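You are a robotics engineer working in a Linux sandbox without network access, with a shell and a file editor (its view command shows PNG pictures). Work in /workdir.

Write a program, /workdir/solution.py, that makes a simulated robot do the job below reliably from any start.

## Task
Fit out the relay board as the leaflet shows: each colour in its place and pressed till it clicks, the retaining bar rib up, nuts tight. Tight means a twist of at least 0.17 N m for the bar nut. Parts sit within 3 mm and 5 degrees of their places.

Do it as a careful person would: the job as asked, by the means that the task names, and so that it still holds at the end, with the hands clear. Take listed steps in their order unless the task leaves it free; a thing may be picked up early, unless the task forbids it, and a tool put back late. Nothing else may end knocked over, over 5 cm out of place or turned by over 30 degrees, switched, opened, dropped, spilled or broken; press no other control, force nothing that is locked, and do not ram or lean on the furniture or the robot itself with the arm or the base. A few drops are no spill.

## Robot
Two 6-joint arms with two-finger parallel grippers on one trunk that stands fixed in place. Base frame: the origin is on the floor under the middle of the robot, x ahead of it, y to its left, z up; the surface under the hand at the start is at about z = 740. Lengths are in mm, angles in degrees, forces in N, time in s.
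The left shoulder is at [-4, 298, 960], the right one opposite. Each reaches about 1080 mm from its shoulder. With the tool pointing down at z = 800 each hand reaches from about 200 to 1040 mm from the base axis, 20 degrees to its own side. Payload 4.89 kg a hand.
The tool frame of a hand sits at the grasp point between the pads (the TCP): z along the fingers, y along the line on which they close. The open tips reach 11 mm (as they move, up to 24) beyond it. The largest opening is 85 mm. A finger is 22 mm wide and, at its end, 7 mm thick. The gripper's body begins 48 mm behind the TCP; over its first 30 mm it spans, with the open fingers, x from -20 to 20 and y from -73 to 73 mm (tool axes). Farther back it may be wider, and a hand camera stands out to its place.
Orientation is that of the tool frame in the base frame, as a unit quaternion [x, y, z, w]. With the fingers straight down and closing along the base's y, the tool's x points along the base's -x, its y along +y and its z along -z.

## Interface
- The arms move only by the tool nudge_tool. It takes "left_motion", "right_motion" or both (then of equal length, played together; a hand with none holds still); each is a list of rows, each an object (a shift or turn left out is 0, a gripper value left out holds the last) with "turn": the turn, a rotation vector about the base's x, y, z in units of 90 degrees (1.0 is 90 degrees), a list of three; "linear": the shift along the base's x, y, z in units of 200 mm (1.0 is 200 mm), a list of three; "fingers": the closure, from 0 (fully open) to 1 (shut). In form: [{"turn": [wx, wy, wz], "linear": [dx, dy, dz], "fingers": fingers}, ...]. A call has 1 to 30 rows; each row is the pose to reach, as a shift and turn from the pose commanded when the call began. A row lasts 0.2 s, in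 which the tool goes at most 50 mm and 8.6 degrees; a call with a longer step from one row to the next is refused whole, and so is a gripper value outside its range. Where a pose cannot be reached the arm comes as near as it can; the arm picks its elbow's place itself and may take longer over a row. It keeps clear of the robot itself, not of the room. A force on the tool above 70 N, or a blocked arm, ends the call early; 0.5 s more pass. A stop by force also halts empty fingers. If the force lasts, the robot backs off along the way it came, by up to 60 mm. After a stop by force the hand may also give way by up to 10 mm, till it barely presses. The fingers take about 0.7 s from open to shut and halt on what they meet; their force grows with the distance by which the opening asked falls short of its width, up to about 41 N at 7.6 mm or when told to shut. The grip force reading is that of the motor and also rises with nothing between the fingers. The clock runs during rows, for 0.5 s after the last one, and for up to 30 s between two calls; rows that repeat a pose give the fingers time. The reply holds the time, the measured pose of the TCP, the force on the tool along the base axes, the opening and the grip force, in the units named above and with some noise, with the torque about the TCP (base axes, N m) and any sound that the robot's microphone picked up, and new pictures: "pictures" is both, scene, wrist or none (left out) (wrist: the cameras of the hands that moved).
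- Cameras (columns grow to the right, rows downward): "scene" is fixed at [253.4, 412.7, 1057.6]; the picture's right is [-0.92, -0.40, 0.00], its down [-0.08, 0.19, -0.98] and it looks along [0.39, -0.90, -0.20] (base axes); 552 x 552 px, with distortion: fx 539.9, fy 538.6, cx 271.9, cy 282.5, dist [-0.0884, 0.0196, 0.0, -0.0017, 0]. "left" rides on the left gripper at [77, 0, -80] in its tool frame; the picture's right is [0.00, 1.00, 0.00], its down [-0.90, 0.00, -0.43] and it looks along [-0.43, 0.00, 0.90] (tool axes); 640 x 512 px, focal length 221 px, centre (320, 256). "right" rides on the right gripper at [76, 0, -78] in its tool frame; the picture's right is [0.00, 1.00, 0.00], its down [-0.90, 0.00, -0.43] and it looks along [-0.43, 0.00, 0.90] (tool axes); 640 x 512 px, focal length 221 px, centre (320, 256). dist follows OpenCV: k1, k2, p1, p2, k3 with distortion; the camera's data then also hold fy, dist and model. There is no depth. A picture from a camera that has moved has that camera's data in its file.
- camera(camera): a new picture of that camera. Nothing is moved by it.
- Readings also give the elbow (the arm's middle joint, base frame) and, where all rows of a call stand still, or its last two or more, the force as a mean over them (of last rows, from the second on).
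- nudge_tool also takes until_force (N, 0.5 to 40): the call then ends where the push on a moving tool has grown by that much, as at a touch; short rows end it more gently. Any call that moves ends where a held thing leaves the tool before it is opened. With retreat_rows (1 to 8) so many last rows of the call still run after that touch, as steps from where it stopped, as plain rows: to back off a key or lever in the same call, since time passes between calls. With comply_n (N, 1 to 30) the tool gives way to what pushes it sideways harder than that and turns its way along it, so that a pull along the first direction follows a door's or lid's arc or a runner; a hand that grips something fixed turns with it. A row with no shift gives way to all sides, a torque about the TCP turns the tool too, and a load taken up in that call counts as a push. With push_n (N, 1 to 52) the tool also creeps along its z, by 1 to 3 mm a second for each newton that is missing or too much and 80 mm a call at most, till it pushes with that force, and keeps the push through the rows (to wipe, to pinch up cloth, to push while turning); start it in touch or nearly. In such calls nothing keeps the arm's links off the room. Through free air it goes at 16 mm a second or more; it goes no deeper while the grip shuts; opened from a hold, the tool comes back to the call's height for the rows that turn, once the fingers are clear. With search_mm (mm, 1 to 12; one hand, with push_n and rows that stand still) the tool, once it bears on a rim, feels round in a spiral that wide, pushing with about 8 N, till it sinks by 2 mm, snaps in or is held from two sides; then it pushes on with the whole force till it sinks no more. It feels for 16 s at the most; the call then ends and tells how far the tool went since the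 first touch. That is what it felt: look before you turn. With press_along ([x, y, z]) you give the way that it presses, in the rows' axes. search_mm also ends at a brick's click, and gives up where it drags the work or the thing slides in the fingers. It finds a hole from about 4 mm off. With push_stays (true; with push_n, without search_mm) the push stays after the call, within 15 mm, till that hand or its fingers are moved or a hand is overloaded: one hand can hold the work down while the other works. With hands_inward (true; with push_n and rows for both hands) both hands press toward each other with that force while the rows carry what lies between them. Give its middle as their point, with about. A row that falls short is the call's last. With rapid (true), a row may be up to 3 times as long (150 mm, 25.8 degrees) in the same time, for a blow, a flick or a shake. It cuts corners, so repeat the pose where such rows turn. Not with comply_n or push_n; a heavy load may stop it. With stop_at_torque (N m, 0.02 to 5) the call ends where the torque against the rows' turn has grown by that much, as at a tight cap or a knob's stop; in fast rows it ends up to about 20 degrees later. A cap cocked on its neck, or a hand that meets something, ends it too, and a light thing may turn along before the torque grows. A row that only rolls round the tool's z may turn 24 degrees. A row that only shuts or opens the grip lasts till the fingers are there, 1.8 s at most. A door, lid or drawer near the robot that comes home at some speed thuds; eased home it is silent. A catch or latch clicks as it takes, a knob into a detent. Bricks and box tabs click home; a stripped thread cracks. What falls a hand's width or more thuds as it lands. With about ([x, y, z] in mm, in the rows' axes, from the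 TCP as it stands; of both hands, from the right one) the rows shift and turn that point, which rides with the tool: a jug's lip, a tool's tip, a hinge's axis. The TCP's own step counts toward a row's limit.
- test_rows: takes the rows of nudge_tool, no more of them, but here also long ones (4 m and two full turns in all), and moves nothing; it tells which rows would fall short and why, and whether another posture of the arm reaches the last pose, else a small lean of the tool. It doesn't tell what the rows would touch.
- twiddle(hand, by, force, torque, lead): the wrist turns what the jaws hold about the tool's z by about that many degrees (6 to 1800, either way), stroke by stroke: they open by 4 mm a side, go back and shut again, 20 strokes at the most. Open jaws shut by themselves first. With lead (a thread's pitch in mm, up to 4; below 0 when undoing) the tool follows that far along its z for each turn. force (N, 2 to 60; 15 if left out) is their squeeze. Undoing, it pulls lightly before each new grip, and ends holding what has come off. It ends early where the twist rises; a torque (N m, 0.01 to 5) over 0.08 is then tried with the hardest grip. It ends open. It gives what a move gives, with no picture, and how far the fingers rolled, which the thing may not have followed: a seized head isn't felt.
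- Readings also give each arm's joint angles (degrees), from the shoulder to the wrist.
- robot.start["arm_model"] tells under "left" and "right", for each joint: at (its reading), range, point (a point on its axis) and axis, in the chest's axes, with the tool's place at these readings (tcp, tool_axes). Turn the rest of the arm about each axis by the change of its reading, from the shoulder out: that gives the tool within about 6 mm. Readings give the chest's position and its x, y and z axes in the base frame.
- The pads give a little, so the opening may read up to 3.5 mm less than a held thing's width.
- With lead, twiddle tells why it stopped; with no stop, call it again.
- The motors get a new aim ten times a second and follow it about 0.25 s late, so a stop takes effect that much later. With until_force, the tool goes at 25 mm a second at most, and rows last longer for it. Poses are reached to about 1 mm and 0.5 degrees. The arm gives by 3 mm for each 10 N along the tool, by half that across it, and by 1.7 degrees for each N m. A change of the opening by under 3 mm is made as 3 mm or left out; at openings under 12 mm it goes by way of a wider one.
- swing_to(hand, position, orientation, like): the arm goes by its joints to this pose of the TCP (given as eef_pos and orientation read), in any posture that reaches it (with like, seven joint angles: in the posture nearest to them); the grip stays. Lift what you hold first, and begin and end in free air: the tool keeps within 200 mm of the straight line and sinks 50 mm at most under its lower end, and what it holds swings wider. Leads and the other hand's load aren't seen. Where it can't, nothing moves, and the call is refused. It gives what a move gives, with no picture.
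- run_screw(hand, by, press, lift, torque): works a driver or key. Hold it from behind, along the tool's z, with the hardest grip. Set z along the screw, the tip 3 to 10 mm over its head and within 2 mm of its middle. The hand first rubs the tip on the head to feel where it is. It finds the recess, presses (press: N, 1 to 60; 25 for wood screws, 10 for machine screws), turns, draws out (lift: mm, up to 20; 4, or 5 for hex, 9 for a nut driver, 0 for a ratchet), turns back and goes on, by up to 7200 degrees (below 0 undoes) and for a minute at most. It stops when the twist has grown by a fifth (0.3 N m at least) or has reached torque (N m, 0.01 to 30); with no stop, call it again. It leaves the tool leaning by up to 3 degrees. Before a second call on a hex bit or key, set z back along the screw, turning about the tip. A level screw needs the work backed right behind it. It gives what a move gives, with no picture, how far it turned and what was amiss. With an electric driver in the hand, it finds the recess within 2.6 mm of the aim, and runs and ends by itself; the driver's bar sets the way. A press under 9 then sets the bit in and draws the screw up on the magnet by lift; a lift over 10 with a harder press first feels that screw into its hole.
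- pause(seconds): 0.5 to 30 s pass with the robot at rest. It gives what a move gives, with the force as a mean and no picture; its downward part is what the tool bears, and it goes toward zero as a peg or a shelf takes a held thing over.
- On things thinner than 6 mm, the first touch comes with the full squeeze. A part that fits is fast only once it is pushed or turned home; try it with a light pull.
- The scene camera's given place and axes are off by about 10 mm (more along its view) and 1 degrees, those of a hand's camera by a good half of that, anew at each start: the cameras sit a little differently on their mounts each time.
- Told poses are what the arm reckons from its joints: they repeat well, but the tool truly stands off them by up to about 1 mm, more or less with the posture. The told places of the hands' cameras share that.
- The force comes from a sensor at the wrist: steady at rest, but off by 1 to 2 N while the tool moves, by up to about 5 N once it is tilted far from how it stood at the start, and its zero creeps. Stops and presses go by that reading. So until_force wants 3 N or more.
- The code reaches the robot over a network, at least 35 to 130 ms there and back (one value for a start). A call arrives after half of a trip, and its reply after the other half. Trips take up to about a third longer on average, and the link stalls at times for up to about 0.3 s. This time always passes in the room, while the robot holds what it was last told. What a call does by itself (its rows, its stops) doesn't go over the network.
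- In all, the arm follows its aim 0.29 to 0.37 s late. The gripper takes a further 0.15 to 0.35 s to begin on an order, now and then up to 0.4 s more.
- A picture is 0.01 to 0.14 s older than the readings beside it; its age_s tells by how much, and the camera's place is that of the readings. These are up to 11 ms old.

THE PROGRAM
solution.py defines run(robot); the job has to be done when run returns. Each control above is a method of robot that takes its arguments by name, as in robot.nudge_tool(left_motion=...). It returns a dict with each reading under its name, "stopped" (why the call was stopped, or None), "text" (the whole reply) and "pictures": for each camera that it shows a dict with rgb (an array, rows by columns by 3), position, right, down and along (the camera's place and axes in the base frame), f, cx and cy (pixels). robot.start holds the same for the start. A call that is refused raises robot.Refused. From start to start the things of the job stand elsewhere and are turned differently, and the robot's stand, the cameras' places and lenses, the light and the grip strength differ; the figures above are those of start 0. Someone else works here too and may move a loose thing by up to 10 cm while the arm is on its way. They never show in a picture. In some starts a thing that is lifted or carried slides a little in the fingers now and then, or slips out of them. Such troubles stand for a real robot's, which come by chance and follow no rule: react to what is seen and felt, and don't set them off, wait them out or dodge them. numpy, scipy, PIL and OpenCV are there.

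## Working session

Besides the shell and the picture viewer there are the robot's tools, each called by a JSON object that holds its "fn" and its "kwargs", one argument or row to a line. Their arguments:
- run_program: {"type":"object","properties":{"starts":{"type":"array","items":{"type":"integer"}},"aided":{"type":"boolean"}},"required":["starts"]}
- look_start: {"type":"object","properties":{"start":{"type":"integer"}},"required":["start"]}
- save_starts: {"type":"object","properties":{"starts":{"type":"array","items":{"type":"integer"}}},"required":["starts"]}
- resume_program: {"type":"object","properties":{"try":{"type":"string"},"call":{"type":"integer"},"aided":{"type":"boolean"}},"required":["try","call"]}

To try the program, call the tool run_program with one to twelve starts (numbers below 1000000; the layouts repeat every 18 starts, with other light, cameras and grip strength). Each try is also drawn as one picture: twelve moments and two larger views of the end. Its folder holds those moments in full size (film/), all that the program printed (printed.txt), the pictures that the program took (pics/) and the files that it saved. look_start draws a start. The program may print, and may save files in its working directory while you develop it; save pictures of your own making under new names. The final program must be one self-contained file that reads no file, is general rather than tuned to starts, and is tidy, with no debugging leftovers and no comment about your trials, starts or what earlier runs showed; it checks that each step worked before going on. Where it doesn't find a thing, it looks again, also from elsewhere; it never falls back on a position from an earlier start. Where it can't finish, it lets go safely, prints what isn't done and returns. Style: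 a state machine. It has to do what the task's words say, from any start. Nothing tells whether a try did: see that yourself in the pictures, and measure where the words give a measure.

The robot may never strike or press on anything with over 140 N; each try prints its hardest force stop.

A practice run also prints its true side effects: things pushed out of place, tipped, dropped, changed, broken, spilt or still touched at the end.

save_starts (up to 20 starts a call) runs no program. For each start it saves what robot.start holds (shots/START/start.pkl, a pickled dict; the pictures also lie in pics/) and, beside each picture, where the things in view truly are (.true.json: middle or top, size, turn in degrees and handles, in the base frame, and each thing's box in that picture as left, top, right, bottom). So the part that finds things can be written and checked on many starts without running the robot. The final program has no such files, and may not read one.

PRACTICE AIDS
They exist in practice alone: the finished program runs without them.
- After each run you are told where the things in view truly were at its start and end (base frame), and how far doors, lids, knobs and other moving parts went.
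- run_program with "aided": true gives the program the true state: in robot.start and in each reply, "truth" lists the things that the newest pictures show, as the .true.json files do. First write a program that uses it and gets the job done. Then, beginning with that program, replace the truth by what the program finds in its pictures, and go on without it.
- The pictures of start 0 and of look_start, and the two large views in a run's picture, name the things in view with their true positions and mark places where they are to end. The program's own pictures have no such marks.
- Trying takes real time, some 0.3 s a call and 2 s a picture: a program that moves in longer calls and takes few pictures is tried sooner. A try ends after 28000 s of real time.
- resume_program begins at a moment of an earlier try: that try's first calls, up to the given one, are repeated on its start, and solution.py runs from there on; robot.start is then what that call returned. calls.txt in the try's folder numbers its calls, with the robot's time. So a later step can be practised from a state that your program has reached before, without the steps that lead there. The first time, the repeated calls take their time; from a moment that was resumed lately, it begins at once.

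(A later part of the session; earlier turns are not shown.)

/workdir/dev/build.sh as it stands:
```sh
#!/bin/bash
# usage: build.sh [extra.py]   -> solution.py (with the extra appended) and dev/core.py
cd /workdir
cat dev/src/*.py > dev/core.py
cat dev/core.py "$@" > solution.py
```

{"fn": "run_program", "kwargs": {
  "starts": [380,385,386,387,388,389,390,391],
  "aided": true
}}

```text
start 380: the program ran to its end; ended at 1885 s after 530 calls; force stops 0; side effects: none; picture: runs/050_start380/film.png
truly, at the start (base frame, mm): retaining bar middle [704.0, 194.0, 761.0], turned -45.0 degrees; pillar middle [1029.0, 190.0, 762.0], turned 47.0 degrees; pillar middle [1019.0, 272.0, 762.0], turned -21.0 degrees; orange relay middle [921.0, 355.0, 750.0], turned 135.0 degrees; blue relay middle [848.0, 421.0, 750.0], turned 84.0 degrees; blue relay middle [540.0, 332.0, 750.0], turned -160.0 degrees; orange relay middle [641.0, 168.0, 750.0], turned 84.0 degrees; red fuse plug middle [691.0, 480.0, 746.0], turned 122.0 degrees; yellow fuse plug middle [623.0, 373.0, 746.0], turned -3.0 degrees; brown fuse plug middle [637.0, 615.0, 746.0], turned -177.0 degrees; green terminal block middle [664.0, 416.0, 748.0], turned -2.0 degrees; green terminal block middle [781.0, 51.0, 748.0], turned 86.0 degrees; grey terminal block middle [880.0, 148.0, 748.0], turned 95.0 degrees; green terminal block middle [1054.0, 227.0, 748.0], turned -60.0 degrees; bar nut middle [996.0, 109.0, 748.0], turned 64.0 degrees; bar nut middle [739.0, 94.0, 748.0], turned 51.0 degrees
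truly, at the end (base frame, mm): retaining bar middle [836.0, 327.0, 806.0], turned -45.0 degrees; pillar middle [913.0, 250.0, 776.0], turned 69.0 degrees; pillar middle [760.0, 403.0, 776.0], turned 83.0 degrees; orange relay middle [785.0, 378.0, 774.0], turned -45.0 degrees; blue relay middle [819.0, 344.0, 774.0], turned -45.0 degrees; blue relay middle [853.0, 310.0, 774.0], turned -45.0 degrees; orange relay middle [887.0, 276.0, 774.0], turned 135.0 degrees; red fuse plug middle [764.0, 332.0, 767.0], turned -45.0 degrees; yellow fuse plug middle [803.0, 293.0, 767.0], turned 135.0 degrees; brown fuse plug middle [841.0, 255.0, 767.0], turned -45.0 degrees; green terminal block middle [717.0, 318.0, 766.0], turned -45.0 degrees; green terminal block middle [754.0, 281.0, 766.0], turned -45.0 degrees; grey terminal block middle [791.0, 245.0, 766.0], turned -46.0 degrees; green terminal block middle [827.0, 208.0, 766.0], turned -46.0 degrees; bar nut middle [912.0, 250.0, 812.0], turned 45.0 degrees; bar nut middle [759.0, 403.0, 812.0], turned -69.0 degrees
find_board: the board is not plain to see yet
PRESS r0>0 r0>0 r0>0 r0>0 f0>0 f0>0 f0>0 t0>0 t0>0 t0>0 t0>0
END b0 r0 r0 r0 r0 f0 f0 f0 t0 t0 t0 t0 p0 p0 n0 n0

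start 385: the program ran to its end; ended at 1845 s after 501 calls; force stops 0; side effects: none; picture: runs/050_start385/film.png
truly, at the start (base frame, mm): retaining bar middle [554.0, -319.0, 755.0], turned 75.0 degrees; pillar middle [656.0, -487.0, 762.0], turned -71.0 degrees; pillar middle [782.0, -490.0, 762.0], turned 82.0 degrees; orange relay middle [844.0, -379.0, 750.0], turned -96.0 degrees; blue relay middle [857.0, -162.0, 750.0], turned -65.0 degrees; blue relay middle [681.0, -19.0, 750.0], turned 164.0 degrees; orange relay middle [616.0, -156.0, 750.0], turned 5.0 degrees; red fuse plug middle [568.0, -95.0, 746.0], turned 43.0 degrees; yellow fuse plug middle [805.0, -62.0, 746.0], turned 47.0 degrees; brown fuse plug middle [840.0, -241.0, 746.0], turned 134.0 degrees; green terminal block middle [724.0, -470.0, 748.0], turned -110.0 degrees; green terminal block middle [919.0, -593.0, 748.0], turned -48.0 degrees; grey terminal block middle [555.0, -478.0, 748.0], turned 172.0 degrees; green terminal block middle [826.0, -439.0, 748.0], turned 104.0 degrees; bar nut middle [821.0, -575.0, 748.0], turned -87.0 degrees; bar nut middle [756.0, -682.0, 748.0], turned -140.0 degrees
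truly, at the end (base frame, mm): retaining bar middle [772.0, -309.0, 806.0], turned 90.0 degrees; pillar middle [772.0, -418.0, 776.0], turned -38.0 degrees; pillar middle [772.0, -202.0, 776.0], turned 171.0 degrees; orange relay middle [772.0, -238.0, 774.0], turned 90.0 degrees; blue relay middle [772.0, -334.0, 774.0], turned -90.0 degrees; blue relay middle [772.0, -286.0, 774.0], turned -90.0 degrees; orange relay middle [772.0, -382.0, 774.0], turned -90.0 degrees; red fuse plug middle [725.0, -255.0, 767.0], turned -90.0 degrees; yellow fuse plug middle [725.0, -310.0, 767.0], turned -90.0 degrees; brown fuse plug middle [725.0, -365.0, 767.0], turned -90.0 degrees; green terminal block middle [682.0, -232.0, 766.0], turned -90.0 degrees; green terminal block middle [682.0, -388.0, 766.0], turned 90.0 degrees; grey terminal block middle [682.0, -336.0, 766.0], turned -90.0 degrees; green terminal block middle [682.0, -284.0, 766.0], turned -91.0 degrees; bar nut middle [772.0, -202.0, 812.0], turned -9.0 degrees; bar nut middle [772.0, -418.0, 812.0], turned -70.0 degrees
PRESS r0>0 r0>0 r1>0 r0>0 f0>0 f1>0 f0>0 t1>0 t1>0 t0>0 t1>0
END b0 r0 r0 r0 r0 f0 f0 f0 t0 t0 t0 t0 p0 p0 n0 n0

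start 386: the program ran to its end; ended at 1925 s after 506 calls; force stops 0; side effects: none; picture: runs/050_start386/film.png
truly, at the start (base frame, mm): retaining bar middle [532.0, -88.0, 747.0], turned 84.0 degrees; pillar middle [649.0, -555.0, 762.0], turned -30.0 degrees; pillar middle [450.0, -593.0, 762.0], turned 36.0 degrees; orange relay middle [431.0, -198.0, 750.0], turned -174.0 degrees; blue relay middle [460.0, 0.0, 750.0], turned -73.0 degrees; blue relay middle [655.0, -102.0, 750.0], turned -9.0 degrees; orange relay middle [733.0, -325.0, 750.0], turned 38.0 degrees; red fuse plug middle [530.0, -267.0, 746.0], turned -145.0 degrees; yellow fuse plug middle [663.0, -158.0, 746.0], turned 176.0 degrees; brown fuse plug middle [443.0, -454.0, 746.0], turned 156.0 degrees; green terminal block middle [529.0, -521.0, 748.0], turned -152.0 degrees; green terminal block middle [539.0, -377.0, 748.0], turned 177.0 degrees; grey terminal block middle [665.0, -464.0, 748.0], turned 135.0 degrees; green terminal block middle [520.0, -422.0, 748.0], turned 9.0 degrees; bar nut middle [465.0, -248.0, 748.0], turned 78.0 degrees; bar nut middle [769.0, -248.0, 748.0], turned -50.0 degrees
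truly, at the end (base frame, mm): retaining bar middle [671.0, -311.0, 806.0], turned 90.0 degrees; pillar middle [672.0, -202.0, 776.0], turned 72.0 degrees; pillar middle [672.0, -418.0, 776.0], turned 63.0 degrees; orange relay middle [672.0, -238.0, 774.0], turned -90.0 degrees; blue relay middle [672.0, -334.0, 774.0], turned -90.0 degrees; blue relay middle [672.0, -286.0, 774.0], turned 90.0 degrees; orange relay middle [672.0, -382.0, 774.0], turned 90.0 degrees; red fuse plug middle [625.0, -255.0, 767.0], turned -90.0 degrees; yellow fuse plug middle [625.0, -310.0, 767.0], turned -90.0 degrees; brown fuse plug middle [625.0, -365.0, 767.0], turned -90.0 degrees; green terminal block middle [582.0, -284.0, 766.0], turned -90.0 degrees; green terminal block middle [582.0, -232.0, 766.0], turned -90.0 degrees; grey terminal block middle [582.0, -336.0, 766.0], turned -90.0 degrees; green terminal block middle [582.0, -388.0, 766.0], turned 90.0 degrees; bar nut middle [672.0, -418.0, 812.0], turned 18.0 degrees; bar nut middle [672.0, -202.0, 812.0], turned 6.0 degrees
study: the yellow fuse is not where it seemed to be
take: a move was stopped: stopped in row 7 (right hand): the held thing left the tool; the commanded
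PRESS r0>0 r0>0 r0>0 r0>0 f0>0 f0>0 f0>1 t1>0 t0>0 t1>0 t1>0
END b0 r0 r0 r0 r0 f0 t0 t0 t0 t0 p0 p0 n0 n0 f0 f1

start 387: the program ran to its end; ended at 1837 s after 492 calls; force stops 0; side effects: none; picture: runs/050_start387/film.png
truly, at the start (base frame, mm): retaining bar middle [599.0, -453.0, 753.0], turned -2.0 degrees; pillar middle [791.0, -600.0, 762.0], turned -160.0 degrees; pillar middle [763.0, -285.0, 762.0], turned 17.0 degrees; orange relay middle [855.0, -17.0, 750.0], turned 4.0 degrees; blue relay middle [670.0, -9.0, 750.0], turned 28.0 degrees; blue relay middle [703.0, -81.0, 750.0], turned 158.0 degrees; orange relay middle [528.0, -297.0, 750.0], turned -115.0 degrees; red fuse plug middle [575.0, -70.0, 746.0], turned -128.0 degrees; yellow fuse plug middle [576.0, 12.0, 746.0], turned 115.0 degrees; brown fuse plug middle [509.0, -7.0, 746.0], turned 72.0 degrees; green terminal block middle [638.0, -538.0, 748.0], turned -96.0 degrees; green terminal block middle [547.0, -687.0, 748.0], turned 70.0 degrees; grey terminal block middle [484.0, -116.0, 748.0], turned -36.0 degrees; green terminal block middle [474.0, -546.0, 748.0], turned -55.0 degrees; bar nut middle [747.0, -513.0, 748.0], turned 160.0 degrees; bar nut middle [757.0, -558.0, 748.0], turned 93.0 degrees
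truly, at the end (base frame, mm): retaining bar middle [672.0, -309.0, 806.0], turned 90.0 degrees; pillar middle [672.0, -418.0, 776.0], turned -146.0 degrees; pillar middle [672.0, -201.0, 776.0], turned 92.0 degrees; orange relay middle [672.0, -238.0, 774.0], turned -90.0 degrees; blue relay middle [672.0, -334.0, 774.0], turned -90.0 degrees; blue relay middle [672.0, -286.0, 774.0], turned -90.0 degrees; orange relay middle [672.0, -382.0, 774.0], turned 90.0 degrees; red fuse plug middle [625.0, -255.0, 767.0], turned -90.0 degrees; yellow fuse plug middle [625.0, -310.0, 767.0], turned 90.0 degrees; brown fuse plug middle [625.0, -365.0, 767.0], turned -90.0 degrees; green terminal block middle [582.0, -232.0, 766.0], turned -90.0 degrees; green terminal block middle [582.0, -388.0, 766.0], turned -91.0 degrees; grey terminal block middle [582.0, -336.0, 766.0], turned -90.0 degrees; green terminal block middle [582.0, -284.0, 766.0], turned -90.0 degrees; bar nut middle [672.0, -202.0, 812.0], turned -133.0 degrees; bar nut middle [672.0, -418.0, 812.0], turned 65.0 degrees
PRESS r0>0 r0>0 r0>0 r0>0 f2>1 f0>1 f1>1 t0>0 t0>0 t0>0 t0>0
END b0 r0 r0 r0 r0 f1 f1 f1 t0 t0 t0 t0 p0 p0 n0 n0

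start 388: the program ran to its end; ended at 1691 s after 453 calls; force stops 0; side effects: none; picture: runs/050_start388/film.png
truly, at the start (base frame, mm): retaining bar middle [585.0, -360.0, 761.0], turned -90.0 degrees; pillar middle [621.0, -249.0, 762.0], turned -108.0 degrees; pillar middle [757.0, -571.0, 762.0], turned -134.0 degrees; orange relay middle [905.0, -15.0, 750.0], turned -17.0 degrees; blue relay middle [662.0, -175.0, 750.0], turned 36.0 degrees; blue relay middle [776.0, -129.0, 750.0], turned -30.0 degrees; orange relay middle [833.0, -67.0, 750.0], turned -75.0 degrees; red fuse plug middle [852.0, -476.0, 746.0], turned -175.0 degrees; yellow fuse plug middle [550.0, -187.0, 746.0], turned 177.0 degrees; brown fuse plug middle [622.0, -115.0, 746.0], turned -56.0 degrees; green terminal block middle [613.0, -594.0, 748.0], turned -87.0 degrees; green terminal block middle [840.0, -575.0, 748.0], turned 69.0 degrees; grey terminal block middle [529.0, -397.0, 748.0], turned -76.0 degrees; green terminal block middle [539.0, -575.0, 748.0], turned 104.0 degrees; bar nut middle [894.0, -623.0, 748.0], turned -121.0 degrees; bar nut middle [605.0, -526.0, 748.0], turned -119.0 degrees
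truly, at the end (base frame, mm): retaining bar middle [772.0, -359.0, 806.0], turned -90.0 degrees; pillar middle [772.0, -252.0, 776.0], turned -32.0 degrees; pillar middle [772.0, -469.0, 776.0], turned -108.0 degrees; orange relay middle [772.0, -432.0, 774.0], turned 90.0 degrees; blue relay middle [772.0, -336.0, 774.0], turned 90.0 degrees; blue relay middle [772.0, -384.0, 774.0], turned -90.0 degrees; orange relay middle [772.0, -288.0, 774.0], turned -90.0 degrees; red fuse plug middle [725.0, -305.0, 767.0], turned -90.0 degrees; yellow fuse plug middle [725.0, -360.0, 767.0], turned -90.0 degrees; brown fuse plug middle [725.0, -415.0, 767.0], turned -90.0 degrees; green terminal block middle [682.0, -282.0, 766.0], turned -90.0 degrees; green terminal block middle [682.0, -438.0, 766.0], turned -90.0 degrees; grey terminal block middle [682.0, -386.0, 766.0], turned -90.0 degrees; green terminal block middle [682.0, -334.0, 766.0], turned -90.0 degrees; bar nut middle [772.0, -468.0, 812.0], turned -164.0 degrees; bar nut middle [772.0, -252.0, 812.0], turned -46.0 degrees
PRESS r0>0 r0>0 r0>0 r0>0 f0>1 f0>0 f0>0 t1>0 t0>0 t1>0 t0>0
END b0 r0 r0 r0 r0 f1 f0 f0 t0 t0 t0 t0 p0 p0 n0 n0

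start 389: the program ran to its end; ended at 1797 s after 468 calls; force stops 0; side effects: none; picture: runs/050_start389/film.png
truly, at the start (base frame, mm): retaining bar middle [497.0, -244.0, 759.0], turned 39.0 degrees; pillar middle [511.0, -591.0, 762.0], turned -66.0 degrees; pillar middle [721.0, -386.0, 762.0], turned 141.0 degrees; orange relay middle [822.0, -12.0, 750.0], turned 10.0 degrees; blue relay middle [707.0, -65.0, 750.0], turned 144.0 degrees; blue relay middle [546.0, -43.0, 750.0], turned 16.0 degrees; orange relay middle [648.0, -155.0, 750.0], turned -58.0 degrees; red fuse plug middle [775.0, -388.0, 746.0], turned -111.0 degrees; yellow fuse plug middle [444.0, -95.0, 746.0], turned 43.0 degrees; brown fuse plug middle [469.0, -23.0, 746.0], turned -5.0 degrees; green terminal block middle [579.0, -621.0, 748.0], turned 56.0 degrees; green terminal block middle [582.0, -459.0, 748.0], turned 20.0 degrees; grey terminal block middle [455.0, -423.0, 748.0], turned -133.0 degrees; green terminal block middle [710.0, -528.0, 748.0], turned -177.0 degrees; bar nut middle [642.0, -563.0, 748.0], turned 61.0 degrees; bar nut middle [517.0, -489.0, 748.0], turned -83.0 degrees
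truly, at the end (base frame, mm): retaining bar middle [671.0, -311.0, 806.0], turned 90.0 degrees; pillar middle [672.0, -418.0, 776.0], turned -21.0 degrees; pillar middle [672.0, -202.0, 776.0], turned -128.0 degrees; orange relay middle [672.0, -382.0, 774.0], turned 90.0 degrees; blue relay middle [672.0, -286.0, 774.0], turned -90.0 degrees; blue relay middle [672.0, -334.0, 774.0], turned -90.0 degrees; orange relay middle [672.0, -238.0, 774.0], turned 90.0 degrees; red fuse plug middle [625.0, -255.0, 767.0], turned -90.0 degrees; yellow fuse plug middle [625.0, -310.0, 767.0], turned -90.0 degrees; brown fuse plug middle [625.0, -365.0, 767.0], turned -90.0 degrees; green terminal block middle [582.0, -388.0, 766.0], turned -90.0 degrees; green terminal block middle [582.0, -232.0, 766.0], turned -90.0 degrees; grey terminal block middle [582.0, -336.0, 766.0], turned -89.0 degrees; green terminal block middle [582.0, -284.0, 766.0], turned -90.0 degrees; bar nut middle [672.0, -418.0, 812.0], turned 13.0 degrees; bar nut middle [672.0, -202.0, 812.0], turned 6.0 degrees
PRESS r0>0 r0>0 r0>0 r0>0 f0>0 f0>1 f2>0 t0>0 t0>0 t2>0 t0>0
END b0 r0 r0 r0 r0 f0 f1 f0 t0 t0 t0 t0 p0 p0 n0 n0

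start 390: the program ran to its end; ended at 1863 s after 513 calls; force stops 0; side effects: none; picture: runs/050_start390/film.png
truly, at the start (base frame, mm): retaining bar middle [485.0, -310.0, 761.0], turned -90.0 degrees; pillar middle [618.0, -607.0, 762.0], turned 156.0 degrees; pillar middle [732.0, -367.0, 762.0], turned 68.0 degrees; orange relay middle [732.0, -311.0, 750.0], turned -61.0 degrees; blue relay middle [519.0, -74.0, 750.0], turned 91.0 degrees; blue relay middle [438.0, -87.0, 750.0], turned 86.0 degrees; orange relay middle [703.0, -83.0, 750.0], turned 168.0 degrees; red fuse plug middle [612.0, -98.0, 746.0], turned 78.0 degrees; yellow fuse plug middle [434.0, -273.0, 746.0], turned -158.0 degrees; brown fuse plug middle [512.0, 7.0, 746.0], turned -165.0 degrees; green terminal block middle [564.0, -490.0, 748.0], turned -123.0 degrees; green terminal block middle [806.0, -465.0, 748.0], turned -80.0 degrees; grey terminal block middle [433.0, -227.0, 748.0], turned -88.0 degrees; green terminal block middle [502.0, -587.0, 748.0], turned 179.0 degrees; bar nut middle [554.0, -157.0, 748.0], turned -78.0 degrees; bar nut middle [656.0, -498.0, 748.0], turned -123.0 degrees
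truly, at the end (base frame, mm): retaining bar middle [672.0, -309.0, 806.0], turned -90.0 degrees; pillar middle [672.0, -418.0, 776.0], turned -158.0 degrees; pillar middle [672.0, -202.0, 776.0], turned 158.0 degrees; orange relay middle [672.0, -382.0, 774.0], turned -90.0 degrees; blue relay middle [672.0, -286.0, 774.0], turned -90.0 degrees; blue relay middle [672.0, -334.0, 774.0], turned -90.0 degrees; orange relay middle [672.0, -238.0, 774.0], turned -90.0 degrees; red fuse plug middle [625.0, -255.0, 767.0], turned -90.0 degrees; yellow fuse plug middle [625.0, -310.0, 767.0], turned -90.0 degrees; brown fuse plug middle [625.0, -365.0, 767.0], turned -90.0 degrees; green terminal block middle [582.0, -232.0, 766.0], turned -90.0 degrees; green terminal block middle [582.0, -284.0, 766.0], turned -90.0 degrees; grey terminal block middle [582.0, -336.0, 766.0], turned -89.0 degrees; green terminal block middle [582.0, -388.0, 766.0], turned -90.0 degrees; bar nut middle [672.0, -202.0, 812.0], turned -37.0 degrees; bar nut middle [672.0, -418.0, 812.0], turned -165.0 degrees
carry: a move was stopped: stopped in row 5 (right hand): the held thing left the tool; the commande
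carry: a move was stopped: stopped in row 5 (right hand): the held thing left the tool; the commande
PRESS r1>0 r0>0 r0>0 r0>0 f1>0 f2>1 f1>0 t1>0 t1>0 t1>0 t1>0
END b0 r0 r0 r0 f1 f0 t0 t0 t0 t0 p0 p0 n0 n0 r0 f0

start 391: the program ran to its end; ended at 1809 s after 492 calls; force stops 0; side effects: none; picture: runs/050_start391/film.png
truly, at the start (base frame, mm): retaining bar middle [585.0, -310.0, 761.0], turned -90.0 degrees; pillar middle [525.0, -371.0, 762.0], turned 88.0 degrees; pillar middle [701.0, -560.0, 762.0], turned -176.0 degrees; orange relay middle [771.0, -143.0, 750.0], turned 163.0 degrees; blue relay middle [611.0, -49.0, 750.0], turned 64.0 degrees; blue relay middle [611.0, -127.0, 750.0], turned 119.0 degrees; orange relay middle [525.0, -155.0, 750.0], turned -152.0 degrees; red fuse plug middle [570.0, -477.0, 746.0], turned 158.0 degrees; yellow fuse plug middle [790.0, -80.0, 746.0], turned 13.0 degrees; brown fuse plug middle [722.0, -19.0, 746.0], turned 65.0 degrees; green terminal block middle [646.0, -543.0, 748.0], turned 62.0 degrees; green terminal block middle [624.0, -481.0, 748.0], turned 23.0 degrees; grey terminal block middle [873.0, -237.0, 748.0], turned 11.0 degrees; green terminal block middle [637.0, -202.0, 748.0], turned 78.0 degrees; bar nut middle [590.0, -532.0, 748.0], turned -23.0 degrees; bar nut middle [635.0, -396.0, 748.0], turned -17.0 degrees
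truly, at the end (base frame, mm): retaining bar middle [772.0, -309.0, 806.0], turned -90.0 degrees; pillar middle [772.0, -202.0, 776.0], turned 178.0 degrees; pillar middle [773.0, -418.0, 776.0], turned -147.0 degrees; orange relay middle [772.0, -238.0, 774.0], turned 90.0 degrees; blue relay middle [772.0, -334.0, 774.0], turned -90.0 degrees; blue relay middle [772.0, -286.0, 774.0], turned -90.0 degrees; orange relay middle [772.0, -382.0, 774.0], turned 90.0 degrees; red fuse plug middle [725.0, -255.0, 767.0], turned -89.0 degrees; yellow fuse plug middle [725.0, -310.0, 767.0], turned -90.0 degrees; brown fuse plug middle [725.0, -365.0, 767.0], turned -90.0 degrees; green terminal block middle [682.0, -388.0, 766.0], turned -90.0 degrees; green terminal block middle [682.0, -284.0, 766.0], turned -90.0 degrees; grey terminal block middle [682.0, -336.0, 766.0], turned -90.0 degrees; green terminal block middle [682.0, -232.0, 766.0], turned -90.0 degrees; bar nut middle [772.0, -418.0, 812.0], turned -55.0 degrees; bar nut middle [772.0, -202.0, 812.0], turned -53.0 degrees
PRESS r1>0 r0>0 r0>0 r0>0 f0>0 f0>1 f0>0 t1>0 t0>0 t1>0 t1>0
END b0 r0 r0 r0 r0 f0 f1 f0 t0 t0 t0 t0 p0 p0 n0 n0
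```

```bash
cd /workdir; dev/build.sh; md5sum solution.py bak/solution_16.py; grep -c "truth" solution.py
```

```text
ef96e846957cc3d07f632c4c438dbe20  solution.py
ef96e846957cc3d07f632c4c438dbe20  bak/solution_16.py
0
```

{"fn": "run_program", "kwargs": {
  "starts": [392,393,394,395,396,397,398,399]
}}

```text
start 392: the program ran to its end; ended at 1781 s after 476 calls; force stops 0; side effects: none; picture: runs/051_start392/film.png
truly, at the start (base frame, mm): retaining bar middle [447.0, -317.0, 747.0], turned -91.0 degrees; pillar middle [426.0, -710.0, 762.0], turned 78.0 degrees; pillar middle [731.0, -488.0, 762.0], turned -73.0 degrees; orange relay middle [572.0, -102.0, 750.0], turned -10.0 degrees; blue relay middle [476.0, -25.0, 750.0], turned -159.0 degrees; blue relay middle [451.0, -100.0, 750.0], turned 122.0 degrees; orange relay middle [641.0, -195.0, 750.0], turned -64.0 degrees; red fuse plug middle [589.0, -17.0, 746.0], turned -89.0 degrees; yellow fuse plug middle [552.0, -207.0, 746.0], turned -62.0 degrees; brown fuse plug middle [703.0, -165.0, 746.0], turned 173.0 degrees; green terminal block middle [682.0, -643.0, 748.0], turned -137.0 degrees; green terminal block middle [478.0, -574.0, 748.0], turned 70.0 degrees; grey terminal block middle [488.0, -479.0, 748.0], turned 94.0 degrees; green terminal block middle [682.0, -698.0, 748.0], turned -57.0 degrees; bar nut middle [615.0, -533.0, 748.0], turned -63.0 degrees; bar nut middle [750.0, -417.0, 748.0], turned -103.0 degrees
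truly, at the end (base frame, mm): retaining bar middle [672.0, -361.0, 806.0], turned -90.0 degrees; pillar middle [672.0, -468.0, 776.0], turned 138.0 degrees; pillar middle [672.0, -252.0, 776.0], turned 23.0 degrees; orange relay middle [672.0, -432.0, 774.0], turned 90.0 degrees; blue relay middle [672.0, -384.0, 774.0], turned -90.0 degrees; blue relay middle [672.0, -336.0, 774.0], turned 90.0 degrees; orange relay middle [672.0, -288.0, 774.0], turned 90.0 degrees; red fuse plug middle [625.0, -305.0, 767.0], turned -90.0 degrees; yellow fuse plug middle [625.0, -360.0, 767.0], turned -90.0 degrees; brown fuse plug middle [625.0, -415.0, 767.0], turned -90.0 degrees; green terminal block middle [582.0, -334.0, 766.0], turned -90.0 degrees; green terminal block middle [582.0, -282.0, 766.0], turned 90.0 degrees; grey terminal block middle [582.0, -386.0, 766.0], turned -90.0 degrees; green terminal block middle [582.0, -438.0, 766.0], turned -90.0 degrees; bar nut middle [672.0, -468.0, 812.0], turned -95.0 degrees; bar nut middle [672.0, -252.0, 812.0], turned -59.0 degrees
done: orange relay in K1
done: blue relay in K2
done: blue relay in K3
done: orange relay in K4
done: red fuse in F1
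done: yellow fuse in F2
done: brown fuse in F3
done: green terminal in X1
done: green terminal in X2
done: grey terminal in X3
done: green terminal in X4
done: white pillar on the left stud
done: white pillar on the right stud
done: metal bar on the pillars
done: black nut on the left stud
done: black nut on the right stud

start 393: the program ran to its end; ended at 2038 s after 530 calls; force stops 0; side effects: none; picture: runs/051_start393/film.png
truly, at the start (base frame, mm): retaining bar middle [604.0, -390.0, 761.0], turned 90.0 degrees; pillar middle [571.0, -700.0, 762.0], turned 45.0 degrees; pillar middle [658.0, -529.0, 762.0], turned 8.0 degrees; orange relay middle [680.0, -201.0, 750.0], turned 77.0 degrees; blue relay middle [594.0, -119.0, 750.0], turned -131.0 degrees; blue relay middle [711.0, -124.0, 750.0], turned -132.0 degrees; orange relay middle [521.0, -240.0, 750.0], turned -59.0 degrees; red fuse plug middle [463.0, -219.0, 746.0], turned 3.0 degrees; yellow fuse plug middle [533.0, -98.0, 746.0], turned 101.0 degrees; brown fuse plug middle [462.0, -124.0, 746.0], turned 129.0 degrees; green terminal block middle [743.0, -344.0, 748.0], turned 53.0 degrees; green terminal block middle [528.0, -581.0, 748.0], turned -175.0 degrees; grey terminal block middle [499.0, -495.0, 748.0], turned 75.0 degrees; green terminal block middle [436.0, -661.0, 748.0], turned -56.0 degrees; bar nut middle [498.0, -325.0, 748.0], turned -160.0 degrees; bar nut middle [731.0, -494.0, 748.0], turned -92.0 degrees
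truly, at the end (base frame, mm): retaining bar middle [672.0, -361.0, 806.0], turned 90.0 degrees; pillar middle [672.0, -469.0, 776.0], turned 90.0 degrees; pillar middle [672.0, -253.0, 776.0], turned 67.0 degrees; orange relay middle [672.0, -432.0, 774.0], turned -90.0 degrees; blue relay middle [672.0, -384.0, 774.0], turned 90.0 degrees; blue relay middle [672.0, -336.0, 774.0], turned 90.0 degrees; orange relay middle [672.0, -288.0, 774.0], turned -90.0 degrees; red fuse plug middle [625.0, -305.0, 767.0], turned -91.0 degrees; yellow fuse plug middle [625.0, -360.0, 767.0], turned 90.0 degrees; brown fuse plug middle [625.0, -415.0, 767.0], turned -90.0 degrees; green terminal block middle [582.0, -282.0, 766.0], turned -90.0 degrees; green terminal block middle [582.0, -334.0, 766.0], turned -90.0 degrees; grey terminal block middle [582.0, -386.0, 766.0], turned 90.0 degrees; green terminal block middle [582.0, -438.0, 766.0], turned -90.0 degrees; bar nut middle [672.0, -252.0, 812.0], turned -111.0 degrees; bar nut middle [672.0, -468.0, 812.0], turned -116.0 degrees
find_board: the board is not plain to see yet
carry: a move was stopped: stopped in row 7 (right hand): the held thing left the tool; the commanded pose is now the measured one
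done: orange relay in K1
done: blue relay in K2
done: blue relay in K3
done: orange relay in K4
done: red fuse in F1
done: yellow fuse in F2
carry: a move was stopped: stopped in row 7 (right hand): the held thing left the tool; the commanded pose is now the measured one
done: brown fuse in F3
done: green terminal in X1
done: green terminal in X2
done: grey terminal in X3
done: green terminal in X4
done: white pillar on the left stud
done: white pillar on the right stud
done: metal bar on the pillars
take: the fingers shut to 27 mm, not on the black nut
done: black nut on the left stud
done: black nut on the right stud

start 394: the program ran to its end; ended at 1946 s after 518 calls; force stops 0; side effects: none; picture: runs/051_start394/film.png
truly, at the start (base frame, mm): retaining bar middle [565.0, -204.0, 761.0], turned 40.0 degrees; pillar middle [542.0, -434.0, 762.0], turned 94.0 degrees; pillar middle [719.0, -376.0, 762.0], turned 143.0 degrees; orange relay middle [769.0, -429.0, 750.0], turned 8.0 degrees; blue relay middle [591.0, -42.0, 750.0], turned -108.0 degrees; blue relay middle [728.0, -118.0, 750.0], turned 133.0 degrees; orange relay middle [755.0, -5.0, 750.0], turned 108.0 degrees; red fuse plug middle [530.0, -362.0, 746.0], turned -39.0 degrees; yellow fuse plug middle [684.0, -11.0, 746.0], turned 60.0 degrees; brown fuse plug middle [509.0, -75.0, 746.0], turned 144.0 degrees; green terminal block middle [534.0, -516.0, 748.0], turned -2.0 degrees; green terminal block middle [763.0, -375.0, 748.0], turned -52.0 degrees; grey terminal block middle [532.0, -631.0, 748.0], turned 27.0 degrees; green terminal block middle [589.0, -660.0, 748.0], turned 160.0 degrees; bar nut middle [469.0, -497.0, 748.0], turned 110.0 degrees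; bar nut middle [634.0, -519.0, 748.0], turned 70.0 degrees
truly, at the end (base frame, mm): retaining bar middle [671.0, -309.0, 806.0], turned -90.0 degrees; pillar middle [672.0, -418.0, 776.0], turned 120.0 degrees; pillar middle [673.0, -202.0, 776.0], turned -127.0 degrees; orange relay middle [672.0, -382.0, 774.0], turned 90.0 degrees; blue relay middle [672.0, -334.0, 774.0], turned -90.0 degrees; blue relay middle [672.0, -286.0, 774.0], turned -90.0 degrees; orange relay middle [672.0, -238.0, 774.0], turned -90.0 degrees; red fuse plug middle [625.0, -255.0, 767.0], turned -90.0 degrees; yellow fuse plug middle [625.0, -310.0, 767.0], turned -90.0 degrees; brown fuse plug middle [625.0, -365.0, 767.0], turned -90.0 degrees; green terminal block middle [582.0, -232.0, 766.0], turned -90.0 degrees; green terminal block middle [582.0, -284.0, 766.0], turned -90.0 degrees; grey terminal block middle [582.0, -336.0, 766.0], turned -90.0 degrees; green terminal block middle [582.0, -388.0, 766.0], turned -90.0 degrees; bar nut middle [672.0, -418.0, 812.0], turned 92.0 degrees; bar nut middle [672.0, -202.0, 812.0], turned -22.0 degrees
done: orange relay in K1
done: blue relay in K2
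done: blue relay in K3
done: orange relay in K4
done: red fuse in F1
study: the yellow fuse is not where it seemed to be
done: yellow fuse in F2
done: brown fuse in F3
done: green terminal in X1
done: green terminal in X2
done: grey terminal in X3
done: green terminal in X4
done: white pillar on the left stud
done: white pillar on the right stud
done: metal bar on the pillars
done: black nut on the left stud
done: black nut on the right stud

start 395: the program ran to its end; ended at 2085 s after 565 calls; force stops 0; side effects: none; picture: runs/051_start395/film.png
truly, at the start (base frame, mm): retaining bar middle [512.0, -363.0, 749.0], turned 83.0 degrees; pillar middle [592.0, -204.0, 762.0], turned -54.0 degrees; pillar middle [622.0, -509.0, 762.0], turned 8.0 degrees; orange relay middle [811.0, -399.0, 750.0], turned -166.0 degrees; blue relay middle [714.0, -92.0, 750.0], turned -15.0 degrees; blue relay middle [736.0, -152.0, 750.0], turned 27.0 degrees; orange relay middle [607.0, -100.0, 750.0], turned 75.0 degrees; red fuse plug middle [666.0, -148.0, 746.0], turned 45.0 degrees; yellow fuse plug middle [569.0, -33.0, 746.0], turned 132.0 degrees; brown fuse plug middle [651.0, 40.0, 746.0], turned 32.0 degrees; green terminal block middle [583.0, -367.0, 748.0], turned 42.0 degrees; green terminal block middle [773.0, -496.0, 748.0], turned -113.0 degrees; grey terminal block middle [589.0, -267.0, 748.0], turned -179.0 degrees; green terminal block middle [759.0, -552.0, 748.0], turned 158.0 degrees; bar nut middle [600.0, -584.0, 748.0], turned 34.0 degrees; bar nut middle [782.0, -218.0, 748.0], turned -117.0 degrees
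truly, at the end (base frame, mm): retaining bar middle [722.0, -309.0, 806.0], turned 90.0 degrees; pillar middle [722.0, -202.0, 776.0], turned 22.0 degrees; pillar middle [722.0, -418.0, 776.0], turned 38.0 degrees; orange relay middle [722.0, -382.0, 774.0], turned 90.0 degrees; blue relay middle [722.0, -286.0, 774.0], turned -90.0 degrees; blue relay middle [722.0, -334.0, 774.0], turned 90.0 degrees; orange relay middle [722.0, -238.0, 775.0], turned -90.0 degrees; red fuse plug middle [675.0, -255.0, 767.0], turned -90.0 degrees; yellow fuse plug middle [675.0, -310.0, 767.0], turned -90.0 degrees; brown fuse plug middle [675.0, -365.0, 767.0], turned -90.0 degrees; green terminal block middle [632.0, -232.0, 766.0], turned -90.0 degrees; green terminal block middle [632.0, -284.0, 766.0], turned -90.0 degrees; grey terminal block middle [632.0, -336.0, 766.0], turned -89.0 degrees; green terminal block middle [632.0, -388.0, 766.0], turned -90.0 degrees; bar nut middle [722.0, -418.0, 812.0], turned 4.0 degrees; bar nut middle [722.0, -202.0, 812.0], turned -134.0 degrees
done: orange relay in K1
carry: a move was stopped: stopped in row 10 (right hand): the held thing left the tool; the commanded pose is now the measured one
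done: blue relay in K2
carry: a move was stopped: stopped in row 5 (right hand): the held thing left the tool; the commanded pose is now the measured one
done: blue relay in K3
done: orange relay in K4
done: red fuse in F1
carry: a move was stopped: stopped in row 15 (right hand): the held thing left the tool; the commanded pose is now the measured one
done: yellow fuse in F2
done: brown fuse in F3
done: green terminal in X1
done: green terminal in X2
done: grey terminal in X3
done: green terminal in X4
done: white pillar on the left stud
done: white pillar on the right stud
take: a move was stopped: stopped in row 6 (right hand): the held thing left the tool; the commanded pose is now the measured one
done: metal bar on the pillars
done: black nut on the left stud
done: black nut on the right stud

start 396: the program ran to its end; ended at 1671 s after 451 calls; force stops 0; side effects: none; picture: runs/051_start396/film.png
truly, at the start (base frame, mm): retaining bar middle [535.0, -360.0, 761.0], turned -90.0 degrees; pillar middle [488.0, -441.0, 762.0], turned -31.0 degrees; pillar middle [787.0, -343.0, 762.0], turned -14.0 degrees; orange relay middle [567.0, -181.0, 750.0], turned 43.0 degrees; blue relay middle [612.0, -106.0, 750.0], turned -140.0 degrees; blue relay middle [829.0, -233.0, 750.0], turned 47.0 degrees; orange relay middle [485.0, -123.0, 750.0], turned -95.0 degrees; red fuse plug middle [480.0, -373.0, 746.0], turned -13.0 degrees; yellow fuse plug middle [819.0, -399.0, 746.0], turned -30.0 degrees; brown fuse plug middle [739.0, -171.0, 746.0], turned -100.0 degrees; green terminal block middle [608.0, -706.0, 748.0], turned -91.0 degrees; green terminal block middle [634.0, -553.0, 748.0], turned -139.0 degrees; grey terminal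 block middle [714.0, -521.0, 748.0], turned 95.0 degrees; green terminal block middle [665.0, -604.0, 748.0], turned 54.0 degrees; bar nut middle [787.0, -538.0, 748.0], turned -151.0 degrees; bar nut middle [828.0, -488.0, 748.0], turned -149.0 degrees
truly, at the end (base frame, mm): retaining bar middle [722.0, -361.0, 806.0], turned -90.0 degrees; pillar middle [722.0, -468.0, 776.0], turned -2.0 degrees; pillar middle [722.0, -252.0, 776.0], turned 63.0 degrees; orange relay middle [722.0, -288.0, 774.0], turned -90.0 degrees; blue relay middle [722.0, -384.0, 774.0], turned 90.0 degrees; blue relay middle [722.0, -336.0, 774.0], turned -90.0 degrees; orange relay middle [722.0, -432.0, 774.0], turned 90.0 degrees; red fuse plug middle [675.0, -305.0, 767.0], turned -90.0 degrees; yellow fuse plug middle [675.0, -360.0, 767.0], turned -90.0 degrees; brown fuse plug middle [675.0, -415.0, 767.0], turned -90.0 degrees; green terminal block middle [632.0, -438.0, 766.0], turned -90.0 degrees; green terminal block middle [632.0, -282.0, 766.0], turned -90.0 degrees; grey terminal block middle [632.0, -386.0, 766.0], turned -90.0 degrees; green terminal block middle [632.0, -334.0, 766.0], turned -90.0 degrees; bar nut middle [722.0, -468.0, 812.0], turned 158.0 degrees; bar nut middle [722.0, -252.0, 812.0], turned -91.0 degrees
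done: orange relay in K1
done: blue relay in K2
done: blue relay in K3
done: orange relay in K4
done: red fuse in F1
done: yellow fuse in F2
done: brown fuse in F3
done: green terminal in X1
done: green terminal in X2
done: grey terminal in X3
done: green terminal in X4
done: white pillar on the left stud
done: white pillar on the right stud
done: metal bar on the pillars
done: black nut on the left stud
done: black nut on the right stud

start 397: the program ran to its end; ended at 2410 s after 621 calls; force stops 0; side effects: none; picture: runs/051_start397/film.png
truly, at the start (base frame, mm): retaining bar middle [577.0, -500.0, 758.0], turned 132.0 degrees; pillar middle [499.0, -713.0, 762.0], turned -132.0 degrees; pillar middle [462.0, -662.0, 762.0], turned -103.0 degrees; orange relay middle [739.0, -264.0, 750.0], turned -3.0 degrees; blue relay middle [729.0, -325.0, 750.0], turned 108.0 degrees; blue relay middle [618.0, -174.0, 750.0], turned 80.0 degrees; orange relay middle [539.0, -97.0, 750.0], turned -11.0 degrees; red fuse plug middle [754.0, -463.0, 746.0], turned 61.0 degrees; yellow fuse plug middle [441.0, -141.0, 746.0], turned -107.0 degrees; brown fuse plug middle [720.0, -150.0, 746.0], turned -10.0 degrees; green terminal block middle [441.0, -569.0, 748.0], turned 39.0 degrees; green terminal block middle [539.0, -688.0, 748.0], turned -90.0 degrees; grey terminal block middle [665.0, -651.0, 748.0], turned 135.0 degrees; green terminal block middle [428.0, -470.0, 748.0], turned 98.0 degrees; bar nut middle [720.0, -729.0, 748.0], turned 164.0 degrees; bar nut middle [737.0, -655.0, 748.0], turned -83.0 degrees
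truly, at the end (base frame, mm): retaining bar middle [672.0, -359.0, 806.0], turned -90.0 degrees; pillar middle [672.0, -467.0, 776.0], turned -96.0 degrees; pillar middle [672.0, -252.0, 776.0], turned 24.0 degrees; orange relay middle [672.0, -288.0, 774.0], turned -90.0 degrees; blue relay middle [672.0, -384.0, 774.0], turned -90.0 degrees; blue relay middle [672.0, -336.0, 774.0], turned -90.0 degrees; orange relay middle [672.0, -432.0, 774.0], turned -90.0 degrees; red fuse plug middle [625.0, -305.0, 767.0], turned -90.0 degrees; yellow fuse plug middle [625.0, -360.0, 767.0], turned -90.0 degrees; brown fuse plug middle [625.0, -415.0, 767.0], turned -90.0 degrees; green terminal block middle [582.0, -334.0, 766.0], turned -90.0 degrees; green terminal block middle [582.0, -438.0, 766.0], turned -90.0 degrees; grey terminal block middle [582.0, -386.0, 766.0], turned -90.0 degrees; green terminal block middle [582.0, -282.0, 766.0], turned -90.0 degrees; bar nut middle [672.0, -468.0, 812.0], turned 178.0 degrees; bar nut middle [672.0, -252.0, 812.0], turned 168.0 degrees
study: the orange relay is not where it seemed to be
done: orange relay in K1
done: blue relay in K2
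done: blue relay in K3
carry: a move was stopped: stopped in row 10 (right hand): the held thing left the tool; the commanded pose is now the measured one
done: orange relay in K4
done: red fuse in F1
done: yellow fuse in F2
done: brown fuse in F3
done: green terminal in X1
done: green terminal in X2
done: grey terminal in X3
done: green terminal in X4
done: white pillar on the left stud
carry: a move was stopped: stopped in row 6 (right hand): the held thing left the tool; the commanded pose is now the measured one
done: white pillar on the right stud
carry: a move was stopped: stopped in row 4 (right hand): the held thing left the tool; the commanded pose is now the measured one
done: metal bar on the pillars
done: black nut on the left stud
done: black nut on the right stud

start 398: the program ran to its end; ended at 1957 s after 535 calls; force stops 0; side effects: none; picture: runs/051_start398/film.png
truly, at the start (base frame, mm): retaining bar middle [704.0, 195.0, 761.0], turned -45.0 degrees; pillar middle [1029.0, 191.0, 762.0], turned 47.0 degrees; pillar middle [1019.0, 272.0, 762.0], turned -21.0 degrees; orange relay middle [921.0, 355.0, 750.0], turned 135.0 degrees; blue relay middle [848.0, 421.0, 750.0], turned 84.0 degrees; blue relay middle [540.0, 332.0, 750.0], turned -160.0 degrees; orange relay middle [641.0, 168.0, 750.0], turned 84.0 degrees; red fuse plug middle [691.0, 480.0, 746.0], turned 122.0 degrees; yellow fuse plug middle [623.0, 373.0, 746.0], turned -3.0 degrees; brown fuse plug middle [637.0, 615.0, 746.0], turned -177.0 degrees; green terminal block middle [664.0, 416.0, 748.0], turned -2.0 degrees; green terminal block middle [781.0, 51.0, 748.0], turned 86.0 degrees; grey terminal block middle [879.0, 148.0, 748.0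], turned 95.0 degrees; green terminal block middle [1054.0, 227.0, 748.0], turned -60.0 degrees; bar nut middle [996.0, 109.0, 748.0], turned 64.0 degrees; bar nut middle [739.0, 94.0, 748.0], turned 51.0 degrees
truly, at the end (base frame, mm): retaining bar middle [836.0, 326.0, 806.0], turned -45.0 degrees; pillar middle [912.0, 251.0, 776.0], turned 64.0 degrees; pillar middle [759.0, 403.0, 776.0], turned 83.0 degrees; orange relay middle [785.0, 378.0, 774.0], turned 135.0 degrees; blue relay middle [819.0, 344.0, 774.0], turned -45.0 degrees; blue relay middle [853.0, 310.0, 774.0], turned -45.0 degrees; orange relay middle [887.0, 276.0, 774.0], turned 135.0 degrees; red fuse plug middle [764.0, 332.0, 767.0], turned -45.0 degrees; yellow fuse plug middle [803.0, 294.0, 767.0], turned 136.0 degrees; brown fuse plug middle [841.0, 255.0, 767.0], turned -45.0 degrees; green terminal block middle [717.0, 318.0, 766.0], turned -44.0 degrees; green terminal block middle [754.0, 282.0, 766.0], turned -45.0 degrees; grey terminal block middle [791.0, 245.0, 766.0], turned -45.0 degrees; green terminal block middle [827.0, 208.0, 766.0], turned -45.0 degrees; bar nut middle [912.0, 250.0, 812.0], turned 37.0 degrees; bar nut middle [759.0, 403.0, 812.0], turned 100.0 degrees
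find_board: the board is not plain to see yet
done: orange relay in K1
done: blue relay in K2
done: blue relay in K3
done: orange relay in K4
done: red fuse in F1
done: yellow fuse in F2
done: brown fuse in F3
done: green terminal in X1
done: green terminal in X2
done: grey terminal in X3
done: green terminal in X4
done: white pillar on the left stud
done: white pillar on the right stud
done: metal bar on the pillars
done: black nut on the left stud
done: black nut on the right stud

start 399: the program ran to its end; ended at 4261 s after 1042 calls; force stops 0; side effects: none; picture: runs/051_start399/film.png
truly, at the start (base frame, mm): retaining bar middle [448.0, -393.0, 747.0], turned 83.0 degrees; pillar middle [534.0, -227.0, 762.0], turned 150.0 degrees; pillar middle [504.0, -575.0, 762.0], turned 132.0 degrees; orange relay middle [569.0, -104.0, 750.0], turned 39.0 degrees; blue relay middle [742.0, -332.0, 750.0], turned -159.0 degrees; blue relay middle [715.0, -144.0, 750.0], turned -106.0 degrees; orange relay middle [614.0, 22.0, 750.0], turned 165.0 degrees; red fuse plug middle [642.0, -42.0, 746.0], turned -125.0 degrees; yellow fuse plug middle [529.0, -395.0, 746.0], turned 172.0 degrees; brown fuse plug middle [776.0, -267.0, 746.0], turned 2.0 degrees; green terminal block middle [635.0, -494.0, 748.0], turned 156.0 degrees; green terminal block middle [634.0, -600.0, 748.0], turned 0.0 degrees; grey terminal block middle [650.0, -553.0, 748.0], turned -13.0 degrees; green terminal block middle [727.0, -434.0, 748.0], turned -141.0 degrees; bar nut middle [705.0, -583.0, 748.0], turned -79.0 degrees; bar nut middle [783.0, -422.0, 748.0], turned 171.0 degrees
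truly, at the end (base frame, mm): retaining bar middle [672.0, -310.0, 806.0], turned -90.0 degrees; pillar middle [672.0, -202.0, 776.0], turned 137.0 degrees; pillar middle [672.0, -418.0, 776.0], turned 111.0 degrees; orange relay middle [672.0, -382.0, 774.0], turned -88.0 degrees; blue relay middle [672.0, -286.0, 774.0], turned 91.0 degrees; blue relay middle [672.0, -334.0, 774.0], turned 92.0 degrees; orange relay middle [672.0, -238.0, 774.0], turned -89.0 degrees; red fuse plug middle [625.0, -255.0, 767.0], turned -89.0 degrees; yellow fuse plug middle [625.0, -310.0, 767.0], turned 91.0 degrees; brown fuse plug middle [625.0, -365.0, 767.0], turned -88.0 degrees; green terminal block middle [582.0, -388.0, 766.0], turned -89.0 degrees; green terminal block middle [582.0, -284.0, 766.0], turned 92.0 degrees; grey terminal block middle [582.0, -336.0, 766.0], turned -89.0 degrees; green terminal block middle [582.0, -232.0, 766.0], turned -88.0 degrees; bar nut middle [672.0, -418.0, 812.0], turned -113.0 degrees; bar nut middle [672.0, -202.0, 812.0], turned -84.0 degrees
done: orange relay in K1
done: blue relay in K2
study: the blue relay is not where it seemed to be
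take: the fingers shut to 36 mm, not on the blue relay
take: the fingers shut to 36 mm, not on the blue relay
take: the fingers shut to 36 mm, not on the blue relay
take: the fingers shut to 36 mm, not on the blue relay
take: the fingers shut to 36 mm, not on the blue relay
take: the fingers shut to 36 mm, not on the blue relay
take: the fingers shut to 36 mm, not on the blue relay
take: the fingers shut to 36 mm, not on the blue relay
take: the fingers shut to 36 mm, not on the blue relay
take: the fingers shut to 36 mm, not on the blue relay
carry: the blue relay has left the fingers
recover: a move was stopped: stopped in row 1 (right hand): the held thing left the tool; the commanded pose is now the measured one
done: blue relay in K3
done: orange relay in K4
done: red fuse in F1
study: the yellow fuse is not where it seemed to be
done: yellow fuse in F2
done: brown fuse in F3
done: green terminal in X1
carry: a move was stopped: stopped in row 9 (right hand): the held thing left the tool; the commanded pose is now the measured one
done: green terminal in X2
done: grey terminal in X3
done: green terminal in X4
done: white pillar on the left stud
search: the white pillar is not to be seen
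done: white pillar on the right stud
slip_on: the metal bar on the pillars did not go down
slip_on: the metal bar on the pillars did not go down
slip_on: the metal bar on the pillars did not go down
slip_on: the metal bar on the pillars did not go down
slip_on: the metal bar on the pillars did not go down
slip_on: the metal bar on the pillars did not go down
done: metal bar on the pillars
carry: a move was stopped: stopped in row 11 (right hand): the held thing left the tool; the commanded pose is now the measured one
done: black nut on the left stud
done: black nut on the right stud
```

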